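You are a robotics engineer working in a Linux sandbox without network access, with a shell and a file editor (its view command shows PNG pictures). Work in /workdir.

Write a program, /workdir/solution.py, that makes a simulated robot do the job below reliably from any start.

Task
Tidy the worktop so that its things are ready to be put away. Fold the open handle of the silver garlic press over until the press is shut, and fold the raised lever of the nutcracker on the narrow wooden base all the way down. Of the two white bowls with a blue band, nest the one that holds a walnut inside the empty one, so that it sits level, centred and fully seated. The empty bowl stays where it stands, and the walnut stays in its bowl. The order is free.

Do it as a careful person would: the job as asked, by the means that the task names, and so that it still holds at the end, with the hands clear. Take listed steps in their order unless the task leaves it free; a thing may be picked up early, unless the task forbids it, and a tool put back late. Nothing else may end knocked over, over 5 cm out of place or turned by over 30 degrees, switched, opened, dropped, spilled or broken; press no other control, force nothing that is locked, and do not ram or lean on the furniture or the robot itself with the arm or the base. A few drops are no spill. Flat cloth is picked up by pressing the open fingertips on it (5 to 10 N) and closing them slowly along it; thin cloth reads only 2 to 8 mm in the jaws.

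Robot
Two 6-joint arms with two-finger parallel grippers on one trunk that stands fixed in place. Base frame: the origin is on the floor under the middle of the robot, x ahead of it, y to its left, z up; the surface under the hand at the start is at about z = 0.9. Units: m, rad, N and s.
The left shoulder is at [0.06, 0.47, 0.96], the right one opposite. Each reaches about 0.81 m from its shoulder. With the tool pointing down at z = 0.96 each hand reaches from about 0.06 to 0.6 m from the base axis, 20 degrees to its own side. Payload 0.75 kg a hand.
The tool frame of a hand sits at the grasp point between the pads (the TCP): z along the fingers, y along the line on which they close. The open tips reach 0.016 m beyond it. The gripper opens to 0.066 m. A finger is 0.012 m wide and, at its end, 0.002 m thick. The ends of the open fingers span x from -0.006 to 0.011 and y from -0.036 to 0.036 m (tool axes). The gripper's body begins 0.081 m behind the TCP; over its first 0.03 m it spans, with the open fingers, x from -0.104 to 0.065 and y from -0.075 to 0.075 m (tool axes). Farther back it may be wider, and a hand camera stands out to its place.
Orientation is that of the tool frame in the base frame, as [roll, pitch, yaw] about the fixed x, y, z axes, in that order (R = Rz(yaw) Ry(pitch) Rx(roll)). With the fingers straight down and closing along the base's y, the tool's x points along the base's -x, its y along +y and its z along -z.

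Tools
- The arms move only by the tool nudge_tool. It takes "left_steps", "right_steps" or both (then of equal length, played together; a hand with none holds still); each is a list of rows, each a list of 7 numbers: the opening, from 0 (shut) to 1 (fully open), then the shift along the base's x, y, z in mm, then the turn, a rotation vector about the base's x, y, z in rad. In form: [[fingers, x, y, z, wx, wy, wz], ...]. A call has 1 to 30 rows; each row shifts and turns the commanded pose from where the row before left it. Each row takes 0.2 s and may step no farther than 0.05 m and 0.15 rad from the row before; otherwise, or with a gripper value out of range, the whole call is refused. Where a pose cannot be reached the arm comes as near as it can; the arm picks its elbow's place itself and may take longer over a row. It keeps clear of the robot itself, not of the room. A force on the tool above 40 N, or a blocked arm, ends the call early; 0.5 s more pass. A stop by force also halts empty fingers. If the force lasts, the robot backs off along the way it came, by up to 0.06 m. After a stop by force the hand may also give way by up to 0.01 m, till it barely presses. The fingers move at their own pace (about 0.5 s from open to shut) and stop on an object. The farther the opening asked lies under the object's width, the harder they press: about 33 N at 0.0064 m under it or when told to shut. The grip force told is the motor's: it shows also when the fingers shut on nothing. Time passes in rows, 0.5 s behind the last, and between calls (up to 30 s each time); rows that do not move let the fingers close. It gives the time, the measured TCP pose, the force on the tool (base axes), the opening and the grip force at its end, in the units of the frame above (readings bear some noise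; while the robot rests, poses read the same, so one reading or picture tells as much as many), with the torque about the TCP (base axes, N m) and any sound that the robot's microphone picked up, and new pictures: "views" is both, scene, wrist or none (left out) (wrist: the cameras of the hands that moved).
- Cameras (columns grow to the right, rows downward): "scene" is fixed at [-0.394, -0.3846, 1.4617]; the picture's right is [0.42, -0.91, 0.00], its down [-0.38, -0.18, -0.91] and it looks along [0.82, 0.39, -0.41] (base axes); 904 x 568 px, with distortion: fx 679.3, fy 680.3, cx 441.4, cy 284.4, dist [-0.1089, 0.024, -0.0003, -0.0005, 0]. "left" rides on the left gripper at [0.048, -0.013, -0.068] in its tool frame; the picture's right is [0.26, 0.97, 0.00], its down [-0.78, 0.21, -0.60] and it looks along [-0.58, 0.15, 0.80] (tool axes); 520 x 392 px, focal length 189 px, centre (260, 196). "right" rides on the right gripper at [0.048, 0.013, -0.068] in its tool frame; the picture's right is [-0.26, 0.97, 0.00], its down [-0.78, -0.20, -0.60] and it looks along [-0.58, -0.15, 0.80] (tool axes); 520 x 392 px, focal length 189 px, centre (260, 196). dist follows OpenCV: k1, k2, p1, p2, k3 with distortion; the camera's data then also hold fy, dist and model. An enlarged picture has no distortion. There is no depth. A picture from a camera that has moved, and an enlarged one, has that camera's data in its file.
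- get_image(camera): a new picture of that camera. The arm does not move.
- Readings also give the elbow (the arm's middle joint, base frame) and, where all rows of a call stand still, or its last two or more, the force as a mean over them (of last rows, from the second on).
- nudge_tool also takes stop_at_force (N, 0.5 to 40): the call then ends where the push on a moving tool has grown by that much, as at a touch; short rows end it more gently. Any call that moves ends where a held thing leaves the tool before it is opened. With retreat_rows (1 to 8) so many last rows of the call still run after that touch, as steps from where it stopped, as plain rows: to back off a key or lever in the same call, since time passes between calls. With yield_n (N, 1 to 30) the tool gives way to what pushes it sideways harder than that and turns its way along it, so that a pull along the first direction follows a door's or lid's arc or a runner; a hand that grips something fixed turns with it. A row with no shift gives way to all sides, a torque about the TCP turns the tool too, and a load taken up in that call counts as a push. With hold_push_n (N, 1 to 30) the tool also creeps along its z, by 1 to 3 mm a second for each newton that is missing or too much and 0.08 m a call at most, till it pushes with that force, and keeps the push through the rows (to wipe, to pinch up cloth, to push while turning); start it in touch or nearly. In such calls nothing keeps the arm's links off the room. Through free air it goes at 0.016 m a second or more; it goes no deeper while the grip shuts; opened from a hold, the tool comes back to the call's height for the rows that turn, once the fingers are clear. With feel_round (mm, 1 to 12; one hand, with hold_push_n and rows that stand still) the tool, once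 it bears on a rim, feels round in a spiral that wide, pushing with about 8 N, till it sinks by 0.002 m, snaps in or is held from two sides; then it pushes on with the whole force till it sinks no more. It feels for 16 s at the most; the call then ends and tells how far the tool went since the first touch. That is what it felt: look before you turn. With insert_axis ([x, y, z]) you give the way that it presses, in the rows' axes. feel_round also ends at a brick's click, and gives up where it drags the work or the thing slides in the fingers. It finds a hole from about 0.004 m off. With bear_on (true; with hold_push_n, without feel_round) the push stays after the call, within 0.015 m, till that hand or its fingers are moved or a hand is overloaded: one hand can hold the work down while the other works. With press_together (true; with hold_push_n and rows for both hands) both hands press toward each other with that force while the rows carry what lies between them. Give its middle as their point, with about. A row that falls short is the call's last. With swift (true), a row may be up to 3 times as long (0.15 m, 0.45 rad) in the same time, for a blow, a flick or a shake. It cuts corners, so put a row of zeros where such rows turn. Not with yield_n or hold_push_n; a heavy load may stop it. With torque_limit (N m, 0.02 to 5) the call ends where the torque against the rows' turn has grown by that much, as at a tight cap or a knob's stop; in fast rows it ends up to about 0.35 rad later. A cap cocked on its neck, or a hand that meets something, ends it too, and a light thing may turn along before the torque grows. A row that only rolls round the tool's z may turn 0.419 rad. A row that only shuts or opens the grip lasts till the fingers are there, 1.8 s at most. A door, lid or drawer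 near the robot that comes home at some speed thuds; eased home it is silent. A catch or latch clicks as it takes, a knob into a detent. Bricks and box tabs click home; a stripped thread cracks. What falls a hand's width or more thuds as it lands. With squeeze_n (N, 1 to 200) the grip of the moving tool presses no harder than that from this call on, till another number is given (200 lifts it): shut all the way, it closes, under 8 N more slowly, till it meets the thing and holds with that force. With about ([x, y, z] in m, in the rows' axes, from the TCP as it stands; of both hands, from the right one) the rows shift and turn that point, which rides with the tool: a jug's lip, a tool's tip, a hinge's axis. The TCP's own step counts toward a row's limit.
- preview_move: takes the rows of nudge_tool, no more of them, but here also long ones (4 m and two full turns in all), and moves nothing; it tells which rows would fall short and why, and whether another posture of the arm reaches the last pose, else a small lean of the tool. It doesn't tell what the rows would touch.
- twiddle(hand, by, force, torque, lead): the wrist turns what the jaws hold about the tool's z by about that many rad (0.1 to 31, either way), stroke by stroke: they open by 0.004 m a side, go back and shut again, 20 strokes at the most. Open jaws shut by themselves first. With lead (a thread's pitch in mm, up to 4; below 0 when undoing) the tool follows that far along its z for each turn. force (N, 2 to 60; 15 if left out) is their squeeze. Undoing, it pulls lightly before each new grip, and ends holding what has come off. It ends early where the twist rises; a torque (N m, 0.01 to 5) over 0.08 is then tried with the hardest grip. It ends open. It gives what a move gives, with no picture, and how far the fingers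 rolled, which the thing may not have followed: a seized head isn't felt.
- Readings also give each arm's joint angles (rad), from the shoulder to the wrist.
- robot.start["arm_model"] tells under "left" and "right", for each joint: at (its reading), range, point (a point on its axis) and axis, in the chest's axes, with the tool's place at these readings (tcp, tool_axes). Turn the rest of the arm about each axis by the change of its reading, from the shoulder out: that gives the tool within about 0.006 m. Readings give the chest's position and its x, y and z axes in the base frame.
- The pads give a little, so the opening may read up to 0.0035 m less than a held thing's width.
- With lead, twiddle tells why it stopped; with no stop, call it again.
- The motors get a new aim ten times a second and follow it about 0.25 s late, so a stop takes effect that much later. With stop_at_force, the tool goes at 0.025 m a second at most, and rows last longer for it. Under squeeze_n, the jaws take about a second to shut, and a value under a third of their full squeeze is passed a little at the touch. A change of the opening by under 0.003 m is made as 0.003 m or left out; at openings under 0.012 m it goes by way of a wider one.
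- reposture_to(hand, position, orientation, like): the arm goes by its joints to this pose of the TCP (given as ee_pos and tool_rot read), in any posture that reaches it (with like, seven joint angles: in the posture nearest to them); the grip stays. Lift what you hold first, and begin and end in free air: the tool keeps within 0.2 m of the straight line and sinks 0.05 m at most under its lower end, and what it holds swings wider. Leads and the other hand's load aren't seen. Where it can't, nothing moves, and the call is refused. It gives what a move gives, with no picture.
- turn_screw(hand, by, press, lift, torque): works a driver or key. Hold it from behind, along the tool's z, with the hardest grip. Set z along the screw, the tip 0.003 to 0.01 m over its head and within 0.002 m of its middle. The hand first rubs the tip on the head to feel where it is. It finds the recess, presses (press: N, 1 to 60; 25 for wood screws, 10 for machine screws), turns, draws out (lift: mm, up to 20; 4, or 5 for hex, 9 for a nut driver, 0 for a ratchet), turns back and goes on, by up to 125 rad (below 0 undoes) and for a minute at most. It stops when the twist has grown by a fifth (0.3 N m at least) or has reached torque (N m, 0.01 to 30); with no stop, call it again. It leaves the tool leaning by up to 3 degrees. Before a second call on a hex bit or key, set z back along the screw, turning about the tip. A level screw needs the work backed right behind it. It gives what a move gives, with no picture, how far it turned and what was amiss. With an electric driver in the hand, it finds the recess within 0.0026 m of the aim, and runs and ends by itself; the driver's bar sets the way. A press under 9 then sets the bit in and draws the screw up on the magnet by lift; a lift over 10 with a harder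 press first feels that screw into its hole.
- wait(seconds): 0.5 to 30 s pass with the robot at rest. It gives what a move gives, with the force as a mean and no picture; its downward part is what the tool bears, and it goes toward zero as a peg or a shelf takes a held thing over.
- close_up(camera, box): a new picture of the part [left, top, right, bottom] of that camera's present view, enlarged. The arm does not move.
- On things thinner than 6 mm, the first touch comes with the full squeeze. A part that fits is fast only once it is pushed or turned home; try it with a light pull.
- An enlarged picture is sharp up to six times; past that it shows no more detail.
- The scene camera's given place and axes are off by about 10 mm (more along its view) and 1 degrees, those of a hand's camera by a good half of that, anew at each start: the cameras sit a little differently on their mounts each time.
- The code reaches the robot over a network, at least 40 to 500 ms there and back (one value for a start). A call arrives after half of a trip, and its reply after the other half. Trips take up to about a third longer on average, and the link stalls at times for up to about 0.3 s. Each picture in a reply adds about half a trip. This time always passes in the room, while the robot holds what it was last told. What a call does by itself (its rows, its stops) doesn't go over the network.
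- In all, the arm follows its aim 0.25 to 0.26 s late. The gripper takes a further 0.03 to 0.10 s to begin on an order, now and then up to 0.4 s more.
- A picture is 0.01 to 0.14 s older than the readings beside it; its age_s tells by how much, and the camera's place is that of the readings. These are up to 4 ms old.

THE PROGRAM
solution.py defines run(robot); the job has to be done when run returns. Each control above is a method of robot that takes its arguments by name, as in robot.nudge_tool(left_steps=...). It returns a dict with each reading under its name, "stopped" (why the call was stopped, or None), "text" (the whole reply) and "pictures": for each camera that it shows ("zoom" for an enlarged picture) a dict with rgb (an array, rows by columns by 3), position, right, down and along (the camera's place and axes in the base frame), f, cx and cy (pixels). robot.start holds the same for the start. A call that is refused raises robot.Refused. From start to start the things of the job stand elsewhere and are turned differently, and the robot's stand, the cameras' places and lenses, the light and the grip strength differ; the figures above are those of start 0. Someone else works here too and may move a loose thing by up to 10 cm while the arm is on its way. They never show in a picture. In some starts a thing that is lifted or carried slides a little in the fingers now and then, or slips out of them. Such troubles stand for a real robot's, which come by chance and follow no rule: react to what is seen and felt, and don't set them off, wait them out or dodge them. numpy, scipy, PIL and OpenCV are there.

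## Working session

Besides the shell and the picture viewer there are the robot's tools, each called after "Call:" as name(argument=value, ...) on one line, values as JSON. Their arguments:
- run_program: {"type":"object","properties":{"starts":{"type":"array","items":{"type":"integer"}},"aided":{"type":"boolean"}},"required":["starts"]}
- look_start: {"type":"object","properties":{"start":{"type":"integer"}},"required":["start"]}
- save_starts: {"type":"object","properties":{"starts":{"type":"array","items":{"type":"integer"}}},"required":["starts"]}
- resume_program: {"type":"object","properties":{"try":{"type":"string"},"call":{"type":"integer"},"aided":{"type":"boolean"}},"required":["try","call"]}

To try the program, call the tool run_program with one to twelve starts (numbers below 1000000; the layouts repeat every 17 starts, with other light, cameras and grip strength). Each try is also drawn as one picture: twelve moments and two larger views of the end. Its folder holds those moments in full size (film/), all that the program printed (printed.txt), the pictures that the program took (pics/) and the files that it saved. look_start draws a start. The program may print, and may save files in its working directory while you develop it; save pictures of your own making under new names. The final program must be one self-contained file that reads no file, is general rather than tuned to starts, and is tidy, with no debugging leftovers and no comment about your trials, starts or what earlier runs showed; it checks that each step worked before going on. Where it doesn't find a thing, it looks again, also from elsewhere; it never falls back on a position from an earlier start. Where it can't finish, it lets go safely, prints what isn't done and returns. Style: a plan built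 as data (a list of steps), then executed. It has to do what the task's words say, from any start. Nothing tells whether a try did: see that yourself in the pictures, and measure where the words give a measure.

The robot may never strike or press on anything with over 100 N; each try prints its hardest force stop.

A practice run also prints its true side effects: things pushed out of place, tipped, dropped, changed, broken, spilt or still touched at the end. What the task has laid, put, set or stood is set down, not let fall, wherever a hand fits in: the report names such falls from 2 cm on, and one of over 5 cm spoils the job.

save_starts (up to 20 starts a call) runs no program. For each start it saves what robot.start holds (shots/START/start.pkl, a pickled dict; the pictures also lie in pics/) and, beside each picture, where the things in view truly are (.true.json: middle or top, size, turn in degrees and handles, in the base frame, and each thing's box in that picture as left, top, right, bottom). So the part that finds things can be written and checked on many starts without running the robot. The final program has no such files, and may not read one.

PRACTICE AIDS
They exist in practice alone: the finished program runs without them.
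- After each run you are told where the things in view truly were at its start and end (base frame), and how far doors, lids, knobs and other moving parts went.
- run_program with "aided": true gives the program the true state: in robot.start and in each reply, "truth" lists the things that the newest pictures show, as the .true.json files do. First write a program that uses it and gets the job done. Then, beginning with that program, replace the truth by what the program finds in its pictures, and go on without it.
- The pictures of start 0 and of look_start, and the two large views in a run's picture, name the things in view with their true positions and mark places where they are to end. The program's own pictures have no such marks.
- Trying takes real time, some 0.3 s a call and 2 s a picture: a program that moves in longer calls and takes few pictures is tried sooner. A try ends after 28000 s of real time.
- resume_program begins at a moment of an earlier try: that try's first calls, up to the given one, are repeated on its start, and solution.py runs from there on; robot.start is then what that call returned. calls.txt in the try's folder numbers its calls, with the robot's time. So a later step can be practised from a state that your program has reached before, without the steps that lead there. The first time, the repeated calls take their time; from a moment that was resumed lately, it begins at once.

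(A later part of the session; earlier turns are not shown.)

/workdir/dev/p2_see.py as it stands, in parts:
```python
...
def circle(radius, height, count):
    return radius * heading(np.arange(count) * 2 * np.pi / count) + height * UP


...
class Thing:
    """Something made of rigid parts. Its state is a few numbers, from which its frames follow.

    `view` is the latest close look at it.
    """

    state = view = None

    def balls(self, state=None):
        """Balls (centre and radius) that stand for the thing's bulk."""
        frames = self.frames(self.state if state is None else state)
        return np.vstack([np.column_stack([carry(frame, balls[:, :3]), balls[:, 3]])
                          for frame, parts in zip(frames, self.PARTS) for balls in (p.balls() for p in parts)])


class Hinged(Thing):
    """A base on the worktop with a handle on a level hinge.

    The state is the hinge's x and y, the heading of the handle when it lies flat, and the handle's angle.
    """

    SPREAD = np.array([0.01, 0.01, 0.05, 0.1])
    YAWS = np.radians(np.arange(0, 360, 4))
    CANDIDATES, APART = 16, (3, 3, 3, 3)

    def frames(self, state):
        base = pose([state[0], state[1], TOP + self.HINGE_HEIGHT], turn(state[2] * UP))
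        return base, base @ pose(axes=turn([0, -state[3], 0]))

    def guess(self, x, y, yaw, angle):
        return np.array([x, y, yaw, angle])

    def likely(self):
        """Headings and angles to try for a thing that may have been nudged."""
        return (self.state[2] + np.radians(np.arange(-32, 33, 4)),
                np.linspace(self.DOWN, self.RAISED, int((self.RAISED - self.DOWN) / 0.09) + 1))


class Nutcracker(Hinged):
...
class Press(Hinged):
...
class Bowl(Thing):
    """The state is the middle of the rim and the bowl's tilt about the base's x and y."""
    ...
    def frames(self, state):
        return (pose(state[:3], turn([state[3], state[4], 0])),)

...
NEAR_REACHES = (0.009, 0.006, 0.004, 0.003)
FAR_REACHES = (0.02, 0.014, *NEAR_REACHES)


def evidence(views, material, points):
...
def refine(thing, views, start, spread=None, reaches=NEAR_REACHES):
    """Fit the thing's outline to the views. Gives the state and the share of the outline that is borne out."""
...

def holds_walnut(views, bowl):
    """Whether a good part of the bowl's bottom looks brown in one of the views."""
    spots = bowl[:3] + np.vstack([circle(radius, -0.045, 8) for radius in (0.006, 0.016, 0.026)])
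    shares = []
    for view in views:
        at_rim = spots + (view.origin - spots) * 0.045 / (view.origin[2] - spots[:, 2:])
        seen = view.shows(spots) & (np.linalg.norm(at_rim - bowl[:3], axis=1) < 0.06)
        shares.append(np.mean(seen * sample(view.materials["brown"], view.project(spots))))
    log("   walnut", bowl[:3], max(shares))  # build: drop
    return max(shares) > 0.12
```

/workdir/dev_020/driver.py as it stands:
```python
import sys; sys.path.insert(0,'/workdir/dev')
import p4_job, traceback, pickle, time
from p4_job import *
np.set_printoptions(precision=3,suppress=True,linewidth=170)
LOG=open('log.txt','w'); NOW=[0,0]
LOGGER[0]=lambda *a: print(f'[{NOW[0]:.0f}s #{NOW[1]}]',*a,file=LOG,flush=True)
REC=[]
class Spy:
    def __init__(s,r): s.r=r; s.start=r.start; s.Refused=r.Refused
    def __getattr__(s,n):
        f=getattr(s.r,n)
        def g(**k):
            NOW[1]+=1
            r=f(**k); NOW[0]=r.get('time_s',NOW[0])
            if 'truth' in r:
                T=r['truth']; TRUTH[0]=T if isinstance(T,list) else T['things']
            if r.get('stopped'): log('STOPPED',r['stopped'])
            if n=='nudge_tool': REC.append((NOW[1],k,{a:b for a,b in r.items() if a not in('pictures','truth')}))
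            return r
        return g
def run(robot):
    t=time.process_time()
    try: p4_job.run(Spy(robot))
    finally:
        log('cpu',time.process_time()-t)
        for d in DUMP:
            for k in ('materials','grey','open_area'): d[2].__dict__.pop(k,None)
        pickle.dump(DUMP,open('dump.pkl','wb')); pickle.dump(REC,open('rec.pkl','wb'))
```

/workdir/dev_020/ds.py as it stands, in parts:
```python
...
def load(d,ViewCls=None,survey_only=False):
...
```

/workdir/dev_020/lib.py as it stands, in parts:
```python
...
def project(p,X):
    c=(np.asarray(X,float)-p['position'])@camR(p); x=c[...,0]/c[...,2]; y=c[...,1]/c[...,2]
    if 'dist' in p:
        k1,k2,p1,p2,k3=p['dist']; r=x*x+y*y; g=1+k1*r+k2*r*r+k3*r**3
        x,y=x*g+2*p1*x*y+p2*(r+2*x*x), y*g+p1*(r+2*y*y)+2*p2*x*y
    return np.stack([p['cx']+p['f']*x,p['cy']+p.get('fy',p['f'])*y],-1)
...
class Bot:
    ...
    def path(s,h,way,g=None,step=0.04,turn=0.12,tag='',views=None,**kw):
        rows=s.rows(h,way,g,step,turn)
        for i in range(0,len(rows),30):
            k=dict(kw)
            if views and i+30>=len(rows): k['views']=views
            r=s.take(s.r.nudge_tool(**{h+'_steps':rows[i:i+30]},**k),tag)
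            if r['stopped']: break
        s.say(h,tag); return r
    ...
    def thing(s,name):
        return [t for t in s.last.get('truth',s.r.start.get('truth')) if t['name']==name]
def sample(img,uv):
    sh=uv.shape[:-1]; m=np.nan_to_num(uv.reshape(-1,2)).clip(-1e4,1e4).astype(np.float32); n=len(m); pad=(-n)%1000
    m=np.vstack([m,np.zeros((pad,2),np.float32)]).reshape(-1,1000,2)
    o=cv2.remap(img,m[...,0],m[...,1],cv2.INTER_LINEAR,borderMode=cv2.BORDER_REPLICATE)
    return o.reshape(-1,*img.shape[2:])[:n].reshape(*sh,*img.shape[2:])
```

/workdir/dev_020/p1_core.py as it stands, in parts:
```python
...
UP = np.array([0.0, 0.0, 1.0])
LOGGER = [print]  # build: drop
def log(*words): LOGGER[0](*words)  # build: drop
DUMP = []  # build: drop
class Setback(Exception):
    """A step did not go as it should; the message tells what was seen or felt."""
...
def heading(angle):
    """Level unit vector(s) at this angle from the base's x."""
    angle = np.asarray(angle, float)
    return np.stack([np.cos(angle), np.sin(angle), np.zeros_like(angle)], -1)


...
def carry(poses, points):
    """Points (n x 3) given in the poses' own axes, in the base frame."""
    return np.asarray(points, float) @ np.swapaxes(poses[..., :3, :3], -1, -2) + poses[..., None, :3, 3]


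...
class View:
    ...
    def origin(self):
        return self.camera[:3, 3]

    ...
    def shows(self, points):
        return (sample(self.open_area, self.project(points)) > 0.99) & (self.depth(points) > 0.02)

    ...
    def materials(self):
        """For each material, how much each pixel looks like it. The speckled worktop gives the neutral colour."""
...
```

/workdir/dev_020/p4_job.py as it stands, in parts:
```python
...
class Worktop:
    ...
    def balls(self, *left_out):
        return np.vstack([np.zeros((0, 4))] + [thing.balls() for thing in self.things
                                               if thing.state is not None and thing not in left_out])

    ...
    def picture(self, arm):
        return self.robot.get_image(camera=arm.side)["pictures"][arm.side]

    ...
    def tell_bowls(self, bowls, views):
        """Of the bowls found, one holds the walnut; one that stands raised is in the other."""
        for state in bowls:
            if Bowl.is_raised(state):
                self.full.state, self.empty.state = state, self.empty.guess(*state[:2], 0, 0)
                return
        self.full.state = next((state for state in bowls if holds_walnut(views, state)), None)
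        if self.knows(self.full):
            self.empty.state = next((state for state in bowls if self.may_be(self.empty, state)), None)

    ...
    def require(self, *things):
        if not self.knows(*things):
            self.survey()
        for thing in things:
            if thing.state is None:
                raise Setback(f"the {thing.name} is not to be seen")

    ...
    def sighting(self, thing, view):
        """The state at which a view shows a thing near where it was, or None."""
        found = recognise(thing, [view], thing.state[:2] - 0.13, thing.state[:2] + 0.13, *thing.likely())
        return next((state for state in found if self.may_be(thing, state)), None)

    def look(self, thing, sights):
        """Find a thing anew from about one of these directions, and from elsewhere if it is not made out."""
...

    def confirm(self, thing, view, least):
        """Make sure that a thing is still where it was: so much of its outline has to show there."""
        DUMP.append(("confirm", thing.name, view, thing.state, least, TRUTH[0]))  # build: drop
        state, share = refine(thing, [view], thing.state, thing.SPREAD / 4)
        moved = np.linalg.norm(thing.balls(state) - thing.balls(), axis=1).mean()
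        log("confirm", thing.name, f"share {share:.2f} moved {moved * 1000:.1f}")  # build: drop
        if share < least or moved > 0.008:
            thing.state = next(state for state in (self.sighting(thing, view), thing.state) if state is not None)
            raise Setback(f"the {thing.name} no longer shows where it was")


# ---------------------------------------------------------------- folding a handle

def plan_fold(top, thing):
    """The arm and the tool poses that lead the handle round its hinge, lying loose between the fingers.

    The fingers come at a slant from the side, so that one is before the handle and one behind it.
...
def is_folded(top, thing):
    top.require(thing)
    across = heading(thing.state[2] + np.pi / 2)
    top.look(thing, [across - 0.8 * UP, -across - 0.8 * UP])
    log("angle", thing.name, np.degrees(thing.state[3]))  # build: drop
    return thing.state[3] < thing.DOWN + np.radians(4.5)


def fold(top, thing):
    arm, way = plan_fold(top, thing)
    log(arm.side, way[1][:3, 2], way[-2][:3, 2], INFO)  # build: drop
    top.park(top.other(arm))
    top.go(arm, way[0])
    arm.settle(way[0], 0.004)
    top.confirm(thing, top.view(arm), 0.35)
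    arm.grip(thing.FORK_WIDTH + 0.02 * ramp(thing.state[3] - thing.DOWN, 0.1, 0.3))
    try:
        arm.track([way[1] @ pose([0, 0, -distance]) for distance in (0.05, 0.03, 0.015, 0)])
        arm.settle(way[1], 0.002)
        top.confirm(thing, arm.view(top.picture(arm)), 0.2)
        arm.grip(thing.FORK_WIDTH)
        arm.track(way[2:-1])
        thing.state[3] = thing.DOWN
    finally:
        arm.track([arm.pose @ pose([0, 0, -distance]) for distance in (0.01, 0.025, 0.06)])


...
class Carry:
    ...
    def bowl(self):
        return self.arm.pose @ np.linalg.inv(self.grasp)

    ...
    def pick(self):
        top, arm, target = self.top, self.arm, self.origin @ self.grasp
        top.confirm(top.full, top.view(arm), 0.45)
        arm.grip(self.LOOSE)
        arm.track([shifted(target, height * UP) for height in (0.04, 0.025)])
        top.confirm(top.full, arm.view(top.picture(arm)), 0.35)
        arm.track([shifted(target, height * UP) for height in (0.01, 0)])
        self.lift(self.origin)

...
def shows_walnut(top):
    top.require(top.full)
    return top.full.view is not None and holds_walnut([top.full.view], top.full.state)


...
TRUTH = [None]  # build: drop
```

View /workdir/m.png

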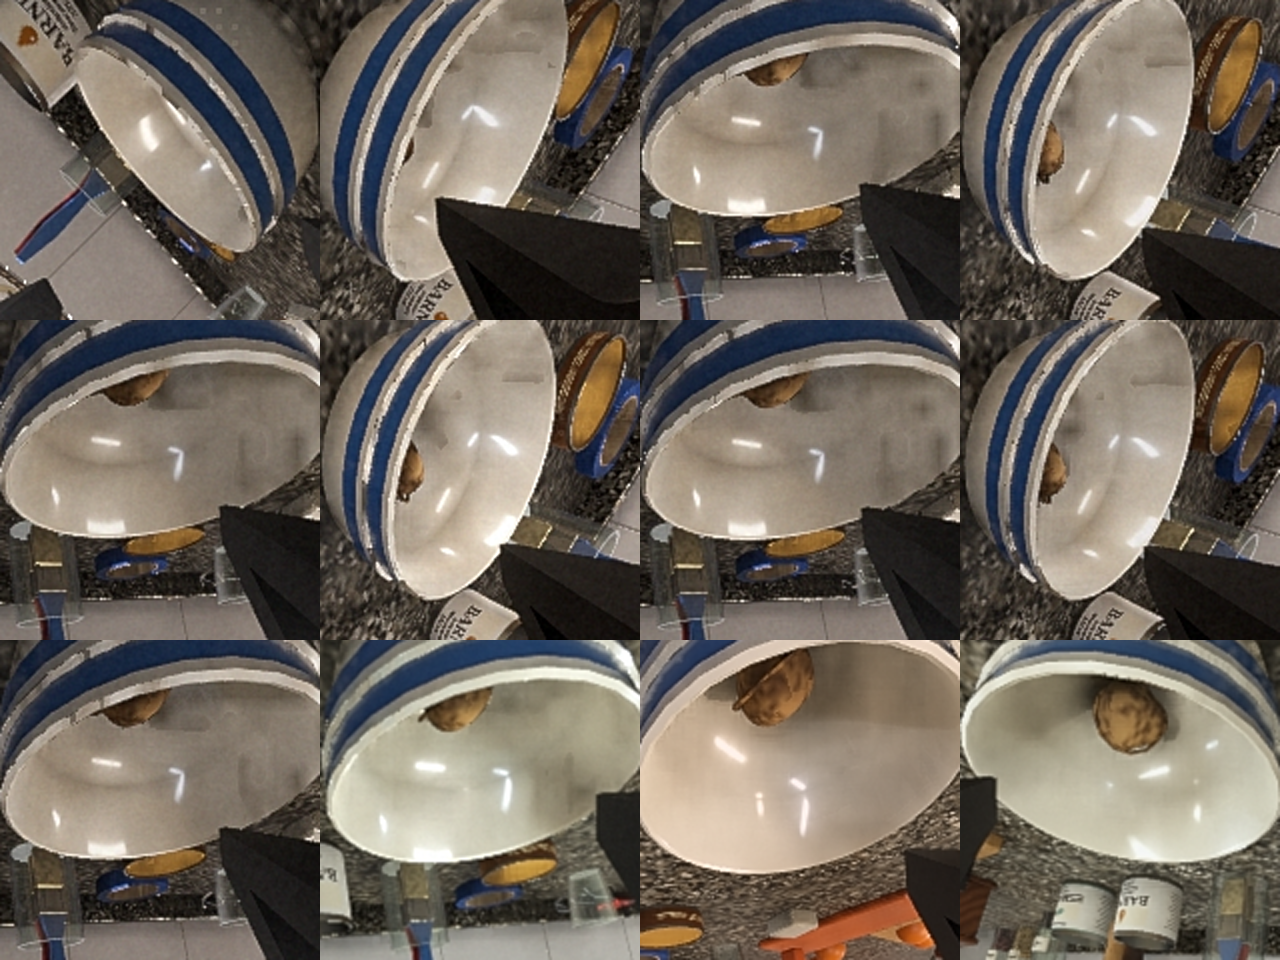

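```bash
cd /workdir && for f in runs/01[4-9]*/log.txt runs/020*/log.txt; do grep -h "   walnut" $f | head -2 | awk '{printf "%s ", $NF}'; echo; done | tr '\n' '|'
```

```text
|||0.0 0.5582469 |0.0 0.54162234 |0.5285724 0.30329034 |0.0 0.49487004 |0.0 0.53495425 |0.0 0.5143811 |0.0 0.53885937 |0.0 0.5143105 |0.0 0.54080856 |0.0 0.600033 |0.0 0.54864216 |0.0 0.50945294 |0.0 0.5991774 |0.0 0.3625249 |0.0 0.5740736 |0.0 0.5611649 |0.0 0.51907474 |
```

```bash
cd /workdir && python3 - <<'E'
s=open('dev/p2_see.py').read()
old=s[s.index('def holds_walnut'):]
new='''def brown_share(views, bowl):
    """How much of the bowl's middle, at a walnut's height, looks brown in the view that shows most of it."""
    spots = bowl[:3] + np.vstack([circle(radius, -0.042, 12) for radius in (0.006, 0.014, 0.022)])
    shares = []
    for view in views:
        at_rim = spots + (view.origin - spots) * 0.042 / (view.origin[2] - spots[:, 2:])
        seen = view.shows(spots) & (np.linalg.norm(at_rim - bowl[:3], axis=1) < 0.063)
        shares.append(np.mean(seen * sample(view.materials["brown"], view.project(spots))))
    log("   walnut", bowl[:3], max(shares))  # build: drop
    return max(shares)
'''
s=s.replace(old,new)
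s=s.replace('''FAR_REACHES = (0.02, 0.014, *NEAR_REACHES)
''','''FAR_REACHES = (0.02, 0.014, *NEAR_REACHES)
WALNUT_SHARE = 0.07         # the least brown share of a bowl's middle that counts as the walnut
''')
open('dev/p2_see.py','w').write(s)
s=open('dev/p4_job.py').read()
s=s.replace('''        self.full.state = next((state for state in bowls if holds_walnut(views, state)), None)
''','''        shares = [brown_share(views, state) for state in bowls]
        self.full.state = bowls[np.argmax(shares)] if max(shares, default=0) > WALNUT_SHARE else None
''')
s=s.replace("holds_walnut([top.full.view], top.full.state)","brown_share([top.full.view], top.full.state) > WALNUT_SHARE")
s=s.replace('''    top.require(thing)
    across = heading(thing.state[2] + np.pi / 2)
    top.look(thing, [across - 0.8 * UP, -across - 0.8 * UP])
    log("angle", thing.name, np.degrees(thing.state[3]))  # build: drop
    return thing.state[3] < thing.DOWN + np.radians(4.5)
''','''    """Whether the handle is seen to lie flat. One that should but seems not to is looked at twice."""
    top.require(thing)
    across, limit = heading(thing.state[2] + np.pi / 2), thing.DOWN + np.radians(4.5)
    for _ in range(2 if thing.state[3] < limit else 1):
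        top.look(thing, [across - 0.8 * UP, -across - 0.8 * UP])
        log("angle", thing.name, np.degrees(thing.state[3]))  # build: drop
        if thing.state[3] < limit:
            return True
    return False
''')
open('dev/p4_job.py','w').write(s)
E
cat > dev/d7.py <<'E'
import sys,pickle,glob; sys.path.insert(0,'/workdir/dev')
from p4_job import *
LOGGER[0]=lambda *a:None
for f in sorted(glob.glob('/workdir/runs/0[12][890]*/dump.pkl')):
    D=pickle.load(open(f,'rb')); o=[];em=[]
    for e in D:
        if e[0]=='look' and 'bowl' in e[1]:
            b=Bowl('',[0,.018]); s,_=refine(b,[e[2]],e[3]); o.append(brown_share([e[2]],s))
    W=[e for e in D if e[0]=='watch'][:3]
    em=[brown_share([e[2]],e[4]) for e in W]
    print(f.split('/')[-2],np.round(o,2),np.round(em,3))
E
python3 dev/d7.py
```

```text
018_start129 [0.42 0.34] [0. 0. 0.]
018_start135 [0.39 0.52] [0. 0. 0.]
018_start141 [0.37 0.48 0.39] [0. 0. 0.]
018_start143 [0.42 0.71 0.49] [0. 0. 0.]
019_start122 [0.49 0.66] [0. 0. 0.]
019_start125 [0.4  0.73] [0. 0. 0.]
019_start141 [0.34 0.53] [0. 0. 0.]
020_start136 [0.53 0.54] [0. 0. 0.]
020_start138 [0.31 0.   0.   0.16 0.22 0.18 0.19 0.17 0.22 0.2 ] [0. 0. 0.]
020_start140 [0.25 0.24] [0. 0. 0.]
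020_start144 [0.41 0.42] [0. 0. 0.]
020_start145 [0.38 0.58] [0. 0. 0.]
020_start147 [0.45 0.54] [0. 0. 0.]
020_start148 [0.16 0.62] [0. 0. 0.]
020_start150 [0.43 0.72] [0. 0. 0.]
```

```bash
cd /workdir && cat > dev/d8.py <<'E'
import sys,pickle,glob; sys.path.insert(0,'/workdir/dev')
from p4_job import *
LOGGER[0]=lambda *a:None
from collections import defaultdict
A=defaultdict(list);B=defaultdict(list)
rng=np.random.default_rng(0)
for f in sorted(glob.glob('/workdir/runs/0[12][890]*/dump.pkl')):
    D=pickle.load(open(f,'rb'))
    for e in D:
        if e[0]=='confirm':
            th=Press() if 'press' in e[1] else Nutcracker() if 'nutc' in e[1] else Bowl('',[0])
            def go(st):
                th.state=st
                s,sh=refine(th,[e[2]],st,th.SPREAD/4); mv=np.linalg.norm(th.balls(s)-th.balls(),axis=1).mean(); return sh if mv<0.008 else 0
            A[e[1],e[4]].append(go(e[3]))
            for k in range(4):
                st=e[3].copy(); st[:2]+=heading(rng.uniform(0,6.3))[:2]*rng.uniform(.02,.1); B[e[1],e[4]].append(go(st))
for k in A: print(k,np.sort(A[k]).round(2),'\n    moved',np.sort(B[k])[::-1][:14].round(2),len(B[k]))
E
python3 dev/d8.py
```

```text
('nutcracker', 0.35) [0.46 0.46 0.46 0.47 0.47 0.48 0.48 0.48 0.48 0.5  0.51 0.52 0.52 0.53
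 0.53] 
    moved [0.49 0.43 0.4  0.39 0.39 0.37 0.35 0.33 0.33 0.32 0.32 0.3  0.3  0.29] 60
('nutcracker', 0.2) [0.29 0.37 0.38 0.39 0.4  0.4  0.41 0.42 0.42 0.43 0.45 0.46 0.46 0.46
 0.59] 
    moved [0.57 0.39 0.36 0.32 0.32 0.32 0.32 0.31 0.31 0.3  0.29 0.29 0.28 0.27] 60
('garlic press', 0.35) [0.   0.31 0.46 0.49 0.52 0.52 0.53 0.55 0.55 0.55 0.56 0.56 0.57 0.59
 0.61 0.64] 
    moved [0.51 0.49 0.46 0.45 0.44 0.43 0.43 0.43 0.42 0.42 0.42 0.41 0.41 0.41] 64
('garlic press', 0.2) [0.   0.19 0.25 0.29 0.32 0.32 0.33 0.39 0.39 0.4  0.41 0.45 0.46 0.5
 0.51 0.58] 
    moved [0.42 0.39 0.37 0.37 0.33 0.31 0.31 0.28 0.27 0.26 0.26 0.25 0.25 0.25] 64
('bowl with the walnut', 0.45) [0.66 0.79 0.94 0.96 0.97 0.98 0.98 0.98 0.98 1.   1.   1.   1.   1.
 1.   1.   1.  ] 
    moved [0.32 0.29 0.29 0.27 0.23 0.22 0.2  0.19 0.18 0.17 0.17 0.17 0.16 0.16] 68
('bowl with the walnut', 0.35) [0.53 0.57 0.59 0.71 0.74 0.76 0.79 0.82 0.82 0.85 0.86 0.87 0.89 0.9
 0.91 0.92 0.97] 
    moved [0.53 0.49 0.48 0.47 0.45 0.39 0.38 0.36 0.35 0.31 0.27 0.27 0.26 0.26] 68
```

```bash
cd /workdir && sed -i 's/            def go(st):/            if "bowl" not in e[1]: e[3][3]=th.RAISED+0.005\n            def go(st):/' dev/d8.py && python3 dev/d8.py | head -16
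```

```text
('nutcracker', 0.35) [0.66 0.7  0.73 0.74 0.74 0.75 0.76 0.76 0.76 0.77 0.78 0.78 0.79 0.8
 0.83] 
    moved [0.46 0.45 0.45 0.44 0.44 0.43 0.43 0.41 0.4  0.26 0.25 0.24 0.23 0.22] 60
('nutcracker', 0.2) [0.46 0.47 0.5  0.52 0.53 0.54 0.55 0.55 0.57 0.57 0.57 0.58 0.6  0.61
 0.61] 
    moved [0.51 0.47 0.41 0.35 0.26 0.25 0.24 0.24 0.24 0.23 0.23 0.22 0.22 0.21] 60
('garlic press', 0.35) [0.3  0.62 0.64 0.65 0.66 0.69 0.7  0.7  0.7  0.7  0.7  0.71 0.72 0.72
 0.73 0.77] 
    moved [0.52 0.48 0.48 0.46 0.45 0.45 0.43 0.43 0.41 0.41 0.4  0.4  0.39 0.38] 64
('garlic press', 0.2) [0.25 0.35 0.42 0.47 0.47 0.48 0.48 0.48 0.48 0.49 0.49 0.49 0.5  0.55
 0.58 0.69] 
    moved [0.51 0.46 0.43 0.43 0.42 0.4  0.37 0.36 0.35 0.34 0.33 0.32 0.3  0.28] 64
('bowl with the walnut', 0.45) [0.66 0.79 0.94 0.96 0.97 0.98 0.98 0.98 0.98 1.   1.   1.   1.   1.
 1.   1.   1.  ] 
    moved [0.32 0.29 0.29 0.27 0.23 0.22 0.2  0.19 0.18 0.17 0.17 0.17 0.16 0.16] 68
('bowl with the walnut', 0.35) [0.53 0.57 0.59 0.71 0.74 0.76 0.79 0.82 0.82 0.85 0.86 0.87 0.89 0.9
```

```bash
cd /workdir && ls runs/020_start148 runs/020_start148/pics | head -30; cat runs/020_start148/printed.txt; ls shots | tr '\n' ' '
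```

```text
runs/020_start148:
calls.txt
dump.pkl
film
film.png
log.txt
pics
printed.txt
rec.pkl
solution.py

runs/020_start148/pics:
000_left.json
000_left.png
000_right.json
000_right.png
000_scene.json
000_scene.png
001_left.json
001_left.png
003_left.json
003_left.png
006_left.json
006_left.png
008_left.json
008_left.png
011_left.json
011_left.png
013_left.json
013_left.png
Setback in shutting the garlic press: the garlic press is not where it was
0 1 10 11 12 13 14 15 16 2 3 4 5 6 7 8 9 
```

```bash
cd /workdir; cat > dev/d9.py <<'E'
import sys,pickle,glob,json; sys.path.insert(0,'/workdir/dev')
from p4_job import *
np.set_printoptions(precision=3,suppress=True,linewidth=170)
def key(T):
    o={}
    nut=[t['centre'] for t in T if t['name']=='walnut']
    for t in T:
        if t['name']=='bowl': o.setdefault('bowls',[]).append(t['centre'][:2])
        if 'pivot' in t and ('garlic' in t['name'] or 'nutc' in t['name']): o[t['name'][:6]]=t['pivot'][:2]
    if 'bowls' in o: o['bowls']=sorted(o['bowls'])
    return o
for f in sorted(glob.glob('/workdir/runs/0[12][890]*/dump.pkl')):
    n=int(f.split('start')[1].split('/')[0]); D=pickle.load(open(f,'rb'))
    T=json.load(open(glob.glob(f'/workdir/shots/{n%17}/**/*scene*.true.json',recursive=True)[0])); T=T if isinstance(T,list) else T['things']
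    seen={}
    for e in D:
        if e[-1] and isinstance(e[-1],list):
            for k,v in key(e[-1]).items():
                if k not in seen and (k!='bowls' or len(v)==2): seen[k]=v
    k0=key(T)
    print(n,n%17,{k:(np.array(seen[k])-k0[k]).round(3).tolist() for k in seen if k in k0})
E
python3 dev/d9.py
```

```text
129 10 {'garlic': [0.0, 0.0], 'nutcra': [0.0, 0.0], 'bowls': [[0.0, 0.0], [0.144, 0.189]]}Traceback (most recent call last):
  File "/workdir/dev/d9.py", line 18, in <module>
    for k,v in key(e[-1]).items():
               ~~~^^^^^^^
  File "/workdir/dev/d9.py", line 8, in key
    if t['name']=='bowl': o.setdefault('bowls',[]).append(t['centre'][:2])
                                                          ~^^^^^^^^^^
KeyError: 'centre'
```

```bash
cd /workdir && sed -i "s/if t\['name'\]=='bowl':/if t['name']=='bowl' and 'centre' in t:/; s/^    nut=.*//" dev/d9.py && python3 dev/d9.py; python3 - <<'E'
import json,glob
for n in (10,12):
    T=json.load(open(glob.glob(f'/workdir/shots/{n}/**/*scene*.true.json',recursive=True)[0])); T=T if isinstance(T,list) else T['things']
    print([(t['name'],t.get('centre')) for t in T if 'bowl' in t['name']])
E
```

```text
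129 10 {'garlic': [0.0, 0.0], 'nutcra': [0.0, 0.0], 'bowls': [[0.0, 0.0], [0.144, 0.189]]}
135 16 {'garlic': [0.0, 0.0], 'nutcra': [0.0, 0.0], 'bowls': [[0.0, 0.0], [0.357, 0.197]]}
141 5 {'garlic': [0.0, 0.0], 'nutcra': [0.0, 0.0], 'bowls': [[0.0, 0.0], [0.173, 0.154]]}
143 7 {'garlic': [0.0, 0.0], 'nutcra': [0.0, 0.0], 'bowls': [[0.0, 0.0], [0.266, 0.312]]}
122 3 {'garlic': [0.0, 0.0], 'nutcra': [0.0, 0.0], 'bowls': [[0.0, 0.0], [0.18, 0.277]]}
125 6 {'garlic': [0.0, 0.0], 'nutcra': [0.0, 0.0], 'bowls': [[0.0, 0.0], [0.221, 0.222]]}
141 5 {'garlic': [0.0, 0.0], 'nutcra': [0.0, 0.0], 'bowls': [[0.0, 0.0], [0.173, 0.154]]}
136 0 {'garlic': [0.0, 0.0], 'nutcra': [0.0, 0.0], 'bowls': [[0.0, 0.0], [0.344, 0.204]]}
138 2 {'garlic': [0.0, 0.0], 'nutcra': [0.0, 0.0], 'bowls': [[0.0, 0.0], [0.283, 0.148]]}
140 4 {'garlic': [0.0, 0.0], 'nutcra': [0.0, 0.0], 'bowls': [[0.0, 0.0], [0.261, 0.108]]}
144 8 {'garlic': [0.0, 0.0], 'nutcra': [0.0, 0.0], 'bowls': [[0.0, 0.0], [0.182, 0.131]]}
145 9 {'garlic': [0.0, 0.0], 'nutcra': [0.0, 0.0], 'bowls': [[0.0, 0.0], [0.337, 0.17]]}
147 11 {'garlic': [0.0, 0.0], 'nutcra': [0.0, 0.0], 'bowls': [[0.0, 0.0], [0.293, 0.148]]}
148 12 {'garlic': [0.0, 0.0], 'nutcra': [0.0, 0.0], 'bowls': [[0.0, 0.0], [0.247, 0.29]]}
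150 14 {'garlic': [0.0, 0.0], 'nutcra': [0.0, 0.0], 'bowls': [[0.0, 0.0], [0.253, 0.305]]}
[('bowl', [0.427, -0.245, 0.935])]
[('bowl', [0.327, -0.153, 0.935])]
```

```bash
cd /workdir && cat > dev/d10.py <<'E'
import sys,pickle,glob; sys.path.insert(0,'/workdir/dev')
from p4_job import *
LOGGER[0]=lambda *a:None
from collections import defaultdict
A=defaultdict(list);B=defaultdict(list)
rng=np.random.default_rng(0)
def marks(th,v,s):
    vals=[]
    for fr,ms in zip(th.frames(s),th.MARKS):
        for m,w,p in ms:
            if w>0 and m!='dark':
                P=carry(fr,p); sh=v.shows(P)
                vals+=list(sample(v.materials[m],v.project(P))[sh])
    return np.mean(vals) if vals else -1
for f in sorted(glob.glob('/workdir/runs/0[12][890]*/dump.pkl')):
    D=pickle.load(open(f,'rb'))
    for e in D:
        if e[0]=='confirm':
            th=Press() if 'press' in e[1] else Nutcracker() if 'nutc' in e[1] else Bowl('',[0])
            if "bowl" not in e[1]: e[3][3]=th.RAISED+0.005
            def go(st):
                th.state=st
                s,sh=refine(th,[e[2]],st,th.SPREAD/4); mv=np.linalg.norm(th.balls(s)-th.balls(),axis=1).mean(); return (sh if mv<0.008 else 0),marks(th,e[2],s)
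            A[e[1],e[4]].append(go(e[3]))
            for k in range(4):
                st=e[3].copy(); st[:2]+=heading(rng.uniform(0,6.3))[:2]*rng.uniform(.02,.1); B[e[1],e[4]].append(go(st))
np.set_printoptions(linewidth=170)
for k in A:
    a=np.array(A[k]); b=np.array(B[k])
    print(k,np.sort(a[:,1]).round(2),'\n    moved',np.sort(b[:,1])[::-1][:14].round(2),len(b))
    print('   product',np.sort(a.prod(1)).round(2),'\n    moved',np.sort(b.prod(1))[::-1][:14].round(2))
E
python3 dev/d10.py
```

```text
('nutcracker', 0.35) [0.93 0.95 0.97 0.97 0.98 0.98 0.99 0.99 0.99 1.   1.   1.   1.   1.   1.  ] 
    moved [1.   0.99 0.92 0.87 0.74 0.73 0.73 0.73 0.72 0.7  0.7  0.67 0.67 0.67] 60
   product [0.63 0.69 0.72 0.73 0.73 0.73 0.74 0.75 0.76 0.76 0.77 0.78 0.78 0.8  0.8 ] 
    moved [0.42 0.41 0.32 0.31 0.3  0.29 0.27 0.24 0.22 0.15 0.14 0.13 0.12 0.11]
('nutcracker', 0.2) [0.65 0.7  0.74 0.75 0.76 0.8  0.8  0.81 0.82 0.82 0.86 0.87 0.9  0.98 0.99] 
    moved [1.   1.   1.   1.   1.   1.   1.   1.   0.97 0.86 0.8  0.8  0.77 0.75] 60
   product [0.32 0.37 0.38 0.42 0.42 0.42 0.43 0.45 0.45 0.46 0.49 0.5  0.52 0.53 0.56] 
    moved [0.51 0.41 0.35 0.25 0.24 0.19 0.19 0.14 0.12 0.1  0.1  0.1  0.09 0.09]
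('garlic press', 0.35) [0.12 0.66 0.74 0.77 0.82 0.83 0.83 0.84 0.84 0.84 0.84 0.86 0.86 0.88 0.89 0.89] 
    moved [0.61 0.55 0.55 0.54 0.49 0.44 0.39 0.38 0.35 0.34 0.33 0.32 0.28 0.28] 64
   product [0.04 0.46 0.51 0.52 0.54 0.54 0.57 0.57 0.59 0.59 0.6  0.6  0.62 0.62 0.63 0.64] 
    moved [0.2  0.19 0.18 0.17 0.16 0.15 0.13 0.13 0.13 0.11 0.1  0.1  0.08 0.07]
('garlic press', 0.2) [0.35 0.36 0.58 0.77 0.85 0.85 0.86 0.9  0.9  0.91 0.92 0.94 0.95 0.97 0.97 1.  ] 
    moved [1.   0.84 0.75 0.7  0.64 0.6  0.57 0.52 0.49 0.43 0.33 0.31 0.29 0.23] 64
   product [0.09 0.13 0.29 0.38 0.41 0.42 0.43 0.44 0.44 0.45 0.46 0.46 0.46 0.48 0.49 0.59] 
    moved [0.22 0.22 0.16 0.15 0.11 0.1  0.1  0.08 0.08 0.06 0.06 0.05 0.04 0.04]
('bowl with the walnut', 0.45) [0.35 0.38 0.39 0.4  0.4  0.42 0.42 0.43 0.43 0.43 0.43 0.44 0.46 0.47 0.47 0.47 0.48] 
    moved [0.48 0.46 0.45 0.45 0.44 0.43 0.42 0.41 0.4  0.4  0.4  0.36 0.34 0.34] 68
   product [0.25 0.33 0.35 0.38 0.39 0.4  0.4  0.41 0.42 0.43 0.43 0.44 0.45 0.46 0.47 0.47 0.48] 
    moved [0.09 0.09 0.09 0.08 0.06 0.06 0.06 0.06 0.06 0.05 0.05 0.04 0.04 0.04]
('bowl with the walnut', 0.35) [0.35 0.38 0.4  0.44 0.45 0.46 0.46 0.46 0.46 0.47 0.49 0.5  0.5  0.52 0.52 0.53 0.62] 
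    moved [0.49 0.48 0.46 0.45 0.45 0.44 0.43 0.43 0.43 0.43 0.42 0.4  0.4  0.39] 68
   product [0.2  0.26 0.29 0.3  0.35 0.35 0.35 0.38 0.41 0.41 0.42 0.42 0.43 0.44 0.45 0.45 0.45] 
    moved [0.24 0.2  0.19 0.18 0.17 0.17 0.15 0.11 0.1  0.09 0.08 0.08 0.07 0.06]
```

```bash
cd /workdir && python3 - <<'E'
s=open('dev/p2_see.py').read()
s=s.replace('''def brown_share(views, bowl):''','''def likeness(thing, view, state):
    """How much the thing's own surfaces, as far as they are in view, look like their materials."""
    values = [0.0]
    for frame, marks in zip(thing.frames(state), thing.MARKS):
        for material, weight, points in marks:
            points = carry(frame, points)
            if weight > 0:
                values += list(sample(view.materials[material], view.project(points))[view.shows(points)])
    return np.mean(values)


def brown_share(views, bowl):''')
open('dev/p2_see.py','w').write(s)
E
sed -i 's/marks(th,e\[2\],s)/likeness(th,e[2],s)/' dev/d10.py; python3 dev/d10.py | grep -A1 product
```

```text
   product [0.51 0.51 0.56 0.59 0.59 0.59 0.6  0.6  0.61 0.62 0.63 0.63 0.64 0.65 0.65] 
    moved [0.27 0.27 0.24 0.19 0.18 0.16 0.12 0.11 0.09 0.09 0.09 0.09 0.09 0.08]
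--
   product [0.24 0.27 0.31 0.31 0.31 0.33 0.34 0.34 0.35 0.35 0.37 0.37 0.37 0.39 0.42] 
    moved [0.35 0.18 0.11 0.1  0.1  0.09 0.08 0.08 0.08 0.08 0.08 0.07 0.07 0.07]
--
   product [0.03 0.44 0.48 0.49 0.51 0.51 0.54 0.54 0.55 0.56 0.56 0.57 0.58 0.58 0.6  0.61] 
    moved [0.19 0.18 0.17 0.16 0.15 0.14 0.13 0.12 0.12 0.1  0.09 0.09 0.08 0.07]
--
   product [0.08 0.11 0.27 0.35 0.39 0.39 0.4  0.41 0.41 0.42 0.42 0.42 0.43 0.43 0.46 0.53] 
    moved [0.2  0.18 0.15 0.14 0.11 0.1  0.09 0.08 0.07 0.06 0.05 0.04 0.04 0.03]
--
   product [0.24 0.31 0.34 0.36 0.37 0.38 0.38 0.38 0.39 0.4  0.4  0.41 0.42 0.43 0.44 0.44 0.46] 
    moved [0.08 0.08 0.08 0.08 0.06 0.06 0.05 0.05 0.05 0.05 0.04 0.04 0.04 0.04]
--
   product [0.19 0.25 0.27 0.28 0.33 0.33 0.34 0.36 0.39 0.39 0.39 0.4  0.41 0.41 0.41 0.42 0.43] 
    moved [0.23 0.19 0.18 0.17 0.16 0.16 0.14 0.1  0.1  0.08 0.08 0.08 0.06 0.06]
```

```bash
cd /workdir && python3 - <<'E'
s=open('dev/p4_job.py').read()
old=s[s.index('    def confirm(self, thing, view, least):'):s.index('# ---------------------------------------------------------------- folding a handle')]
new='''    def confirm(self, thing, view, least):
        """Make sure that a thing is still where it was: its outline and its surfaces have to show there.

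        A thing that has been found anew after a doubt gets more benefit of the next one.
        """
        DUMP.append(("confirm", thing.name, view, thing.state.copy(), least, TRUTH[0]))  # build: drop
        state, share = refine(thing, [view], thing.state, thing.SPREAD / 4)
        moved = np.linalg.norm(thing.balls(state) - thing.balls(), axis=1).mean()
        log("confirm", thing.name, f"share {share * likeness(thing, view, state):.2f} moved {moved * 1000:.1f}")  # build: drop
        if share * likeness(thing, view, state) < least * 0.75 ** thing.doubts or moved > 0.008:
            thing.state = next(state for state in (self.sighting(thing, view), thing.state) if state is not None)
            thing.doubts += 1
            raise Setback(f"the {thing.name} no longer shows where it was")


'''
s=s.replace(old,new)
s=s.replace("top.confirm(thing, top.view(arm), 0.35)","top.confirm(thing, top.view(arm), 0.3)")
s=s.replace("top.confirm(thing, arm.view(top.picture(arm)), 0.2)","top.confirm(thing, arm.view(top.picture(arm)), 0.16)")
s=s.replace("top.confirm(top.full, top.view(arm), 0.45)","top.confirm(top.full, top.view(arm), 0.15)")
s=s.replace("top.confirm(top.full, arm.view(top.picture(arm)), 0.35)","top.confirm(top.full, arm.view(top.picture(arm)), 0.13)")
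open('dev/p4_job.py','w').write(s)
s=open('dev/p2_see.py').read()
s=s.replace('''    `view` is the latest close look at it.
    """

    state = view = None
''','''    `view` is the latest close look at it, and `doubts` counts the times it did not show where expected.
    """

    state, view, doubts = None, None, 0
''')
s=s.replace('''    CANDIDATES, APART = 16, (3, 3, 3, 3)
''','''    CANDIDATES, APART = 16, (3, 3, 3, 3)        # how many states a search gives, and how many steps apart
''')
open('dev/p2_see.py','w').write(s)
E
grep -n "confirm" dev/p4_job.py; cat dev/sum.py; cmp dev/driver.py solution.py && echo driver
```

```text
172:    def confirm(self, thing, view, least):
177:        DUMP.append(("confirm", thing.name, view, thing.state.copy(), least, TRUTH[0]))  # build: drop
180:        log("confirm", thing.name, f"share {share * likeness(thing, view, state):.2f} moved {moved * 1000:.1f}")  # build: drop
242:    top.confirm(thing, top.view(arm), 0.3)
247:        top.confirm(thing, arm.view(top.picture(arm)), 0.16)
417:        top.confirm(top.full, top.view(arm), 0.15)
420:        top.confirm(top.full, arm.view(top.picture(arm)), 0.13)
import sys,pickle,re,glob; sys.path.insert(0,'/workdir/dev')
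from p4_job import *
for d in sorted(sum((glob.glob(f'/workdir/runs/{a}*') for a in sys.argv[1:]),[])):
    L=open(d+'/log.txt').read()
    f=lambda p:re.findall(p,L)
    low=[]
    for e in pickle.load(open(d+'/dump.pkl','rb')):
        if e[-1]:
            b=sorted([t for t in e[-1] if t['name']=='bowl' and 'centre' in t],key=lambda t:t['centre'][2])
            if len(b)==2 and b[1]['centre'][2]>.95: low.append(b[0]['centre'])
    est=np.array([[float(v) for v in m.split()] for m in f(r'(?:   empty|stack) \[([^\]]*)\]')])
    mv=np.linalg.norm((np.array(low[-1])-low[0]) if low else (est[-1]-est[0])[:2])*1000 if len(est) else -1
    print(d[-8:],'ang',[round(float(a)) for a in f(r'angle \D*?(-?[\d.]+)')],'conf',' '.join(a[1:]+'/'+b for a,b in f(r'confirm .* share (\S+) moved (\S+)')),'w',f(r'width 0.00?(\d+)'),'rise',f(r'rise (\S+)'),'moved %.0f'%mv,'nut',f(r'walnut \[.*\] (\S{1,4})')[-1:],'stops',len(f('STOPPED')),'setbacks',len(f('SETBACK')))
driver
```

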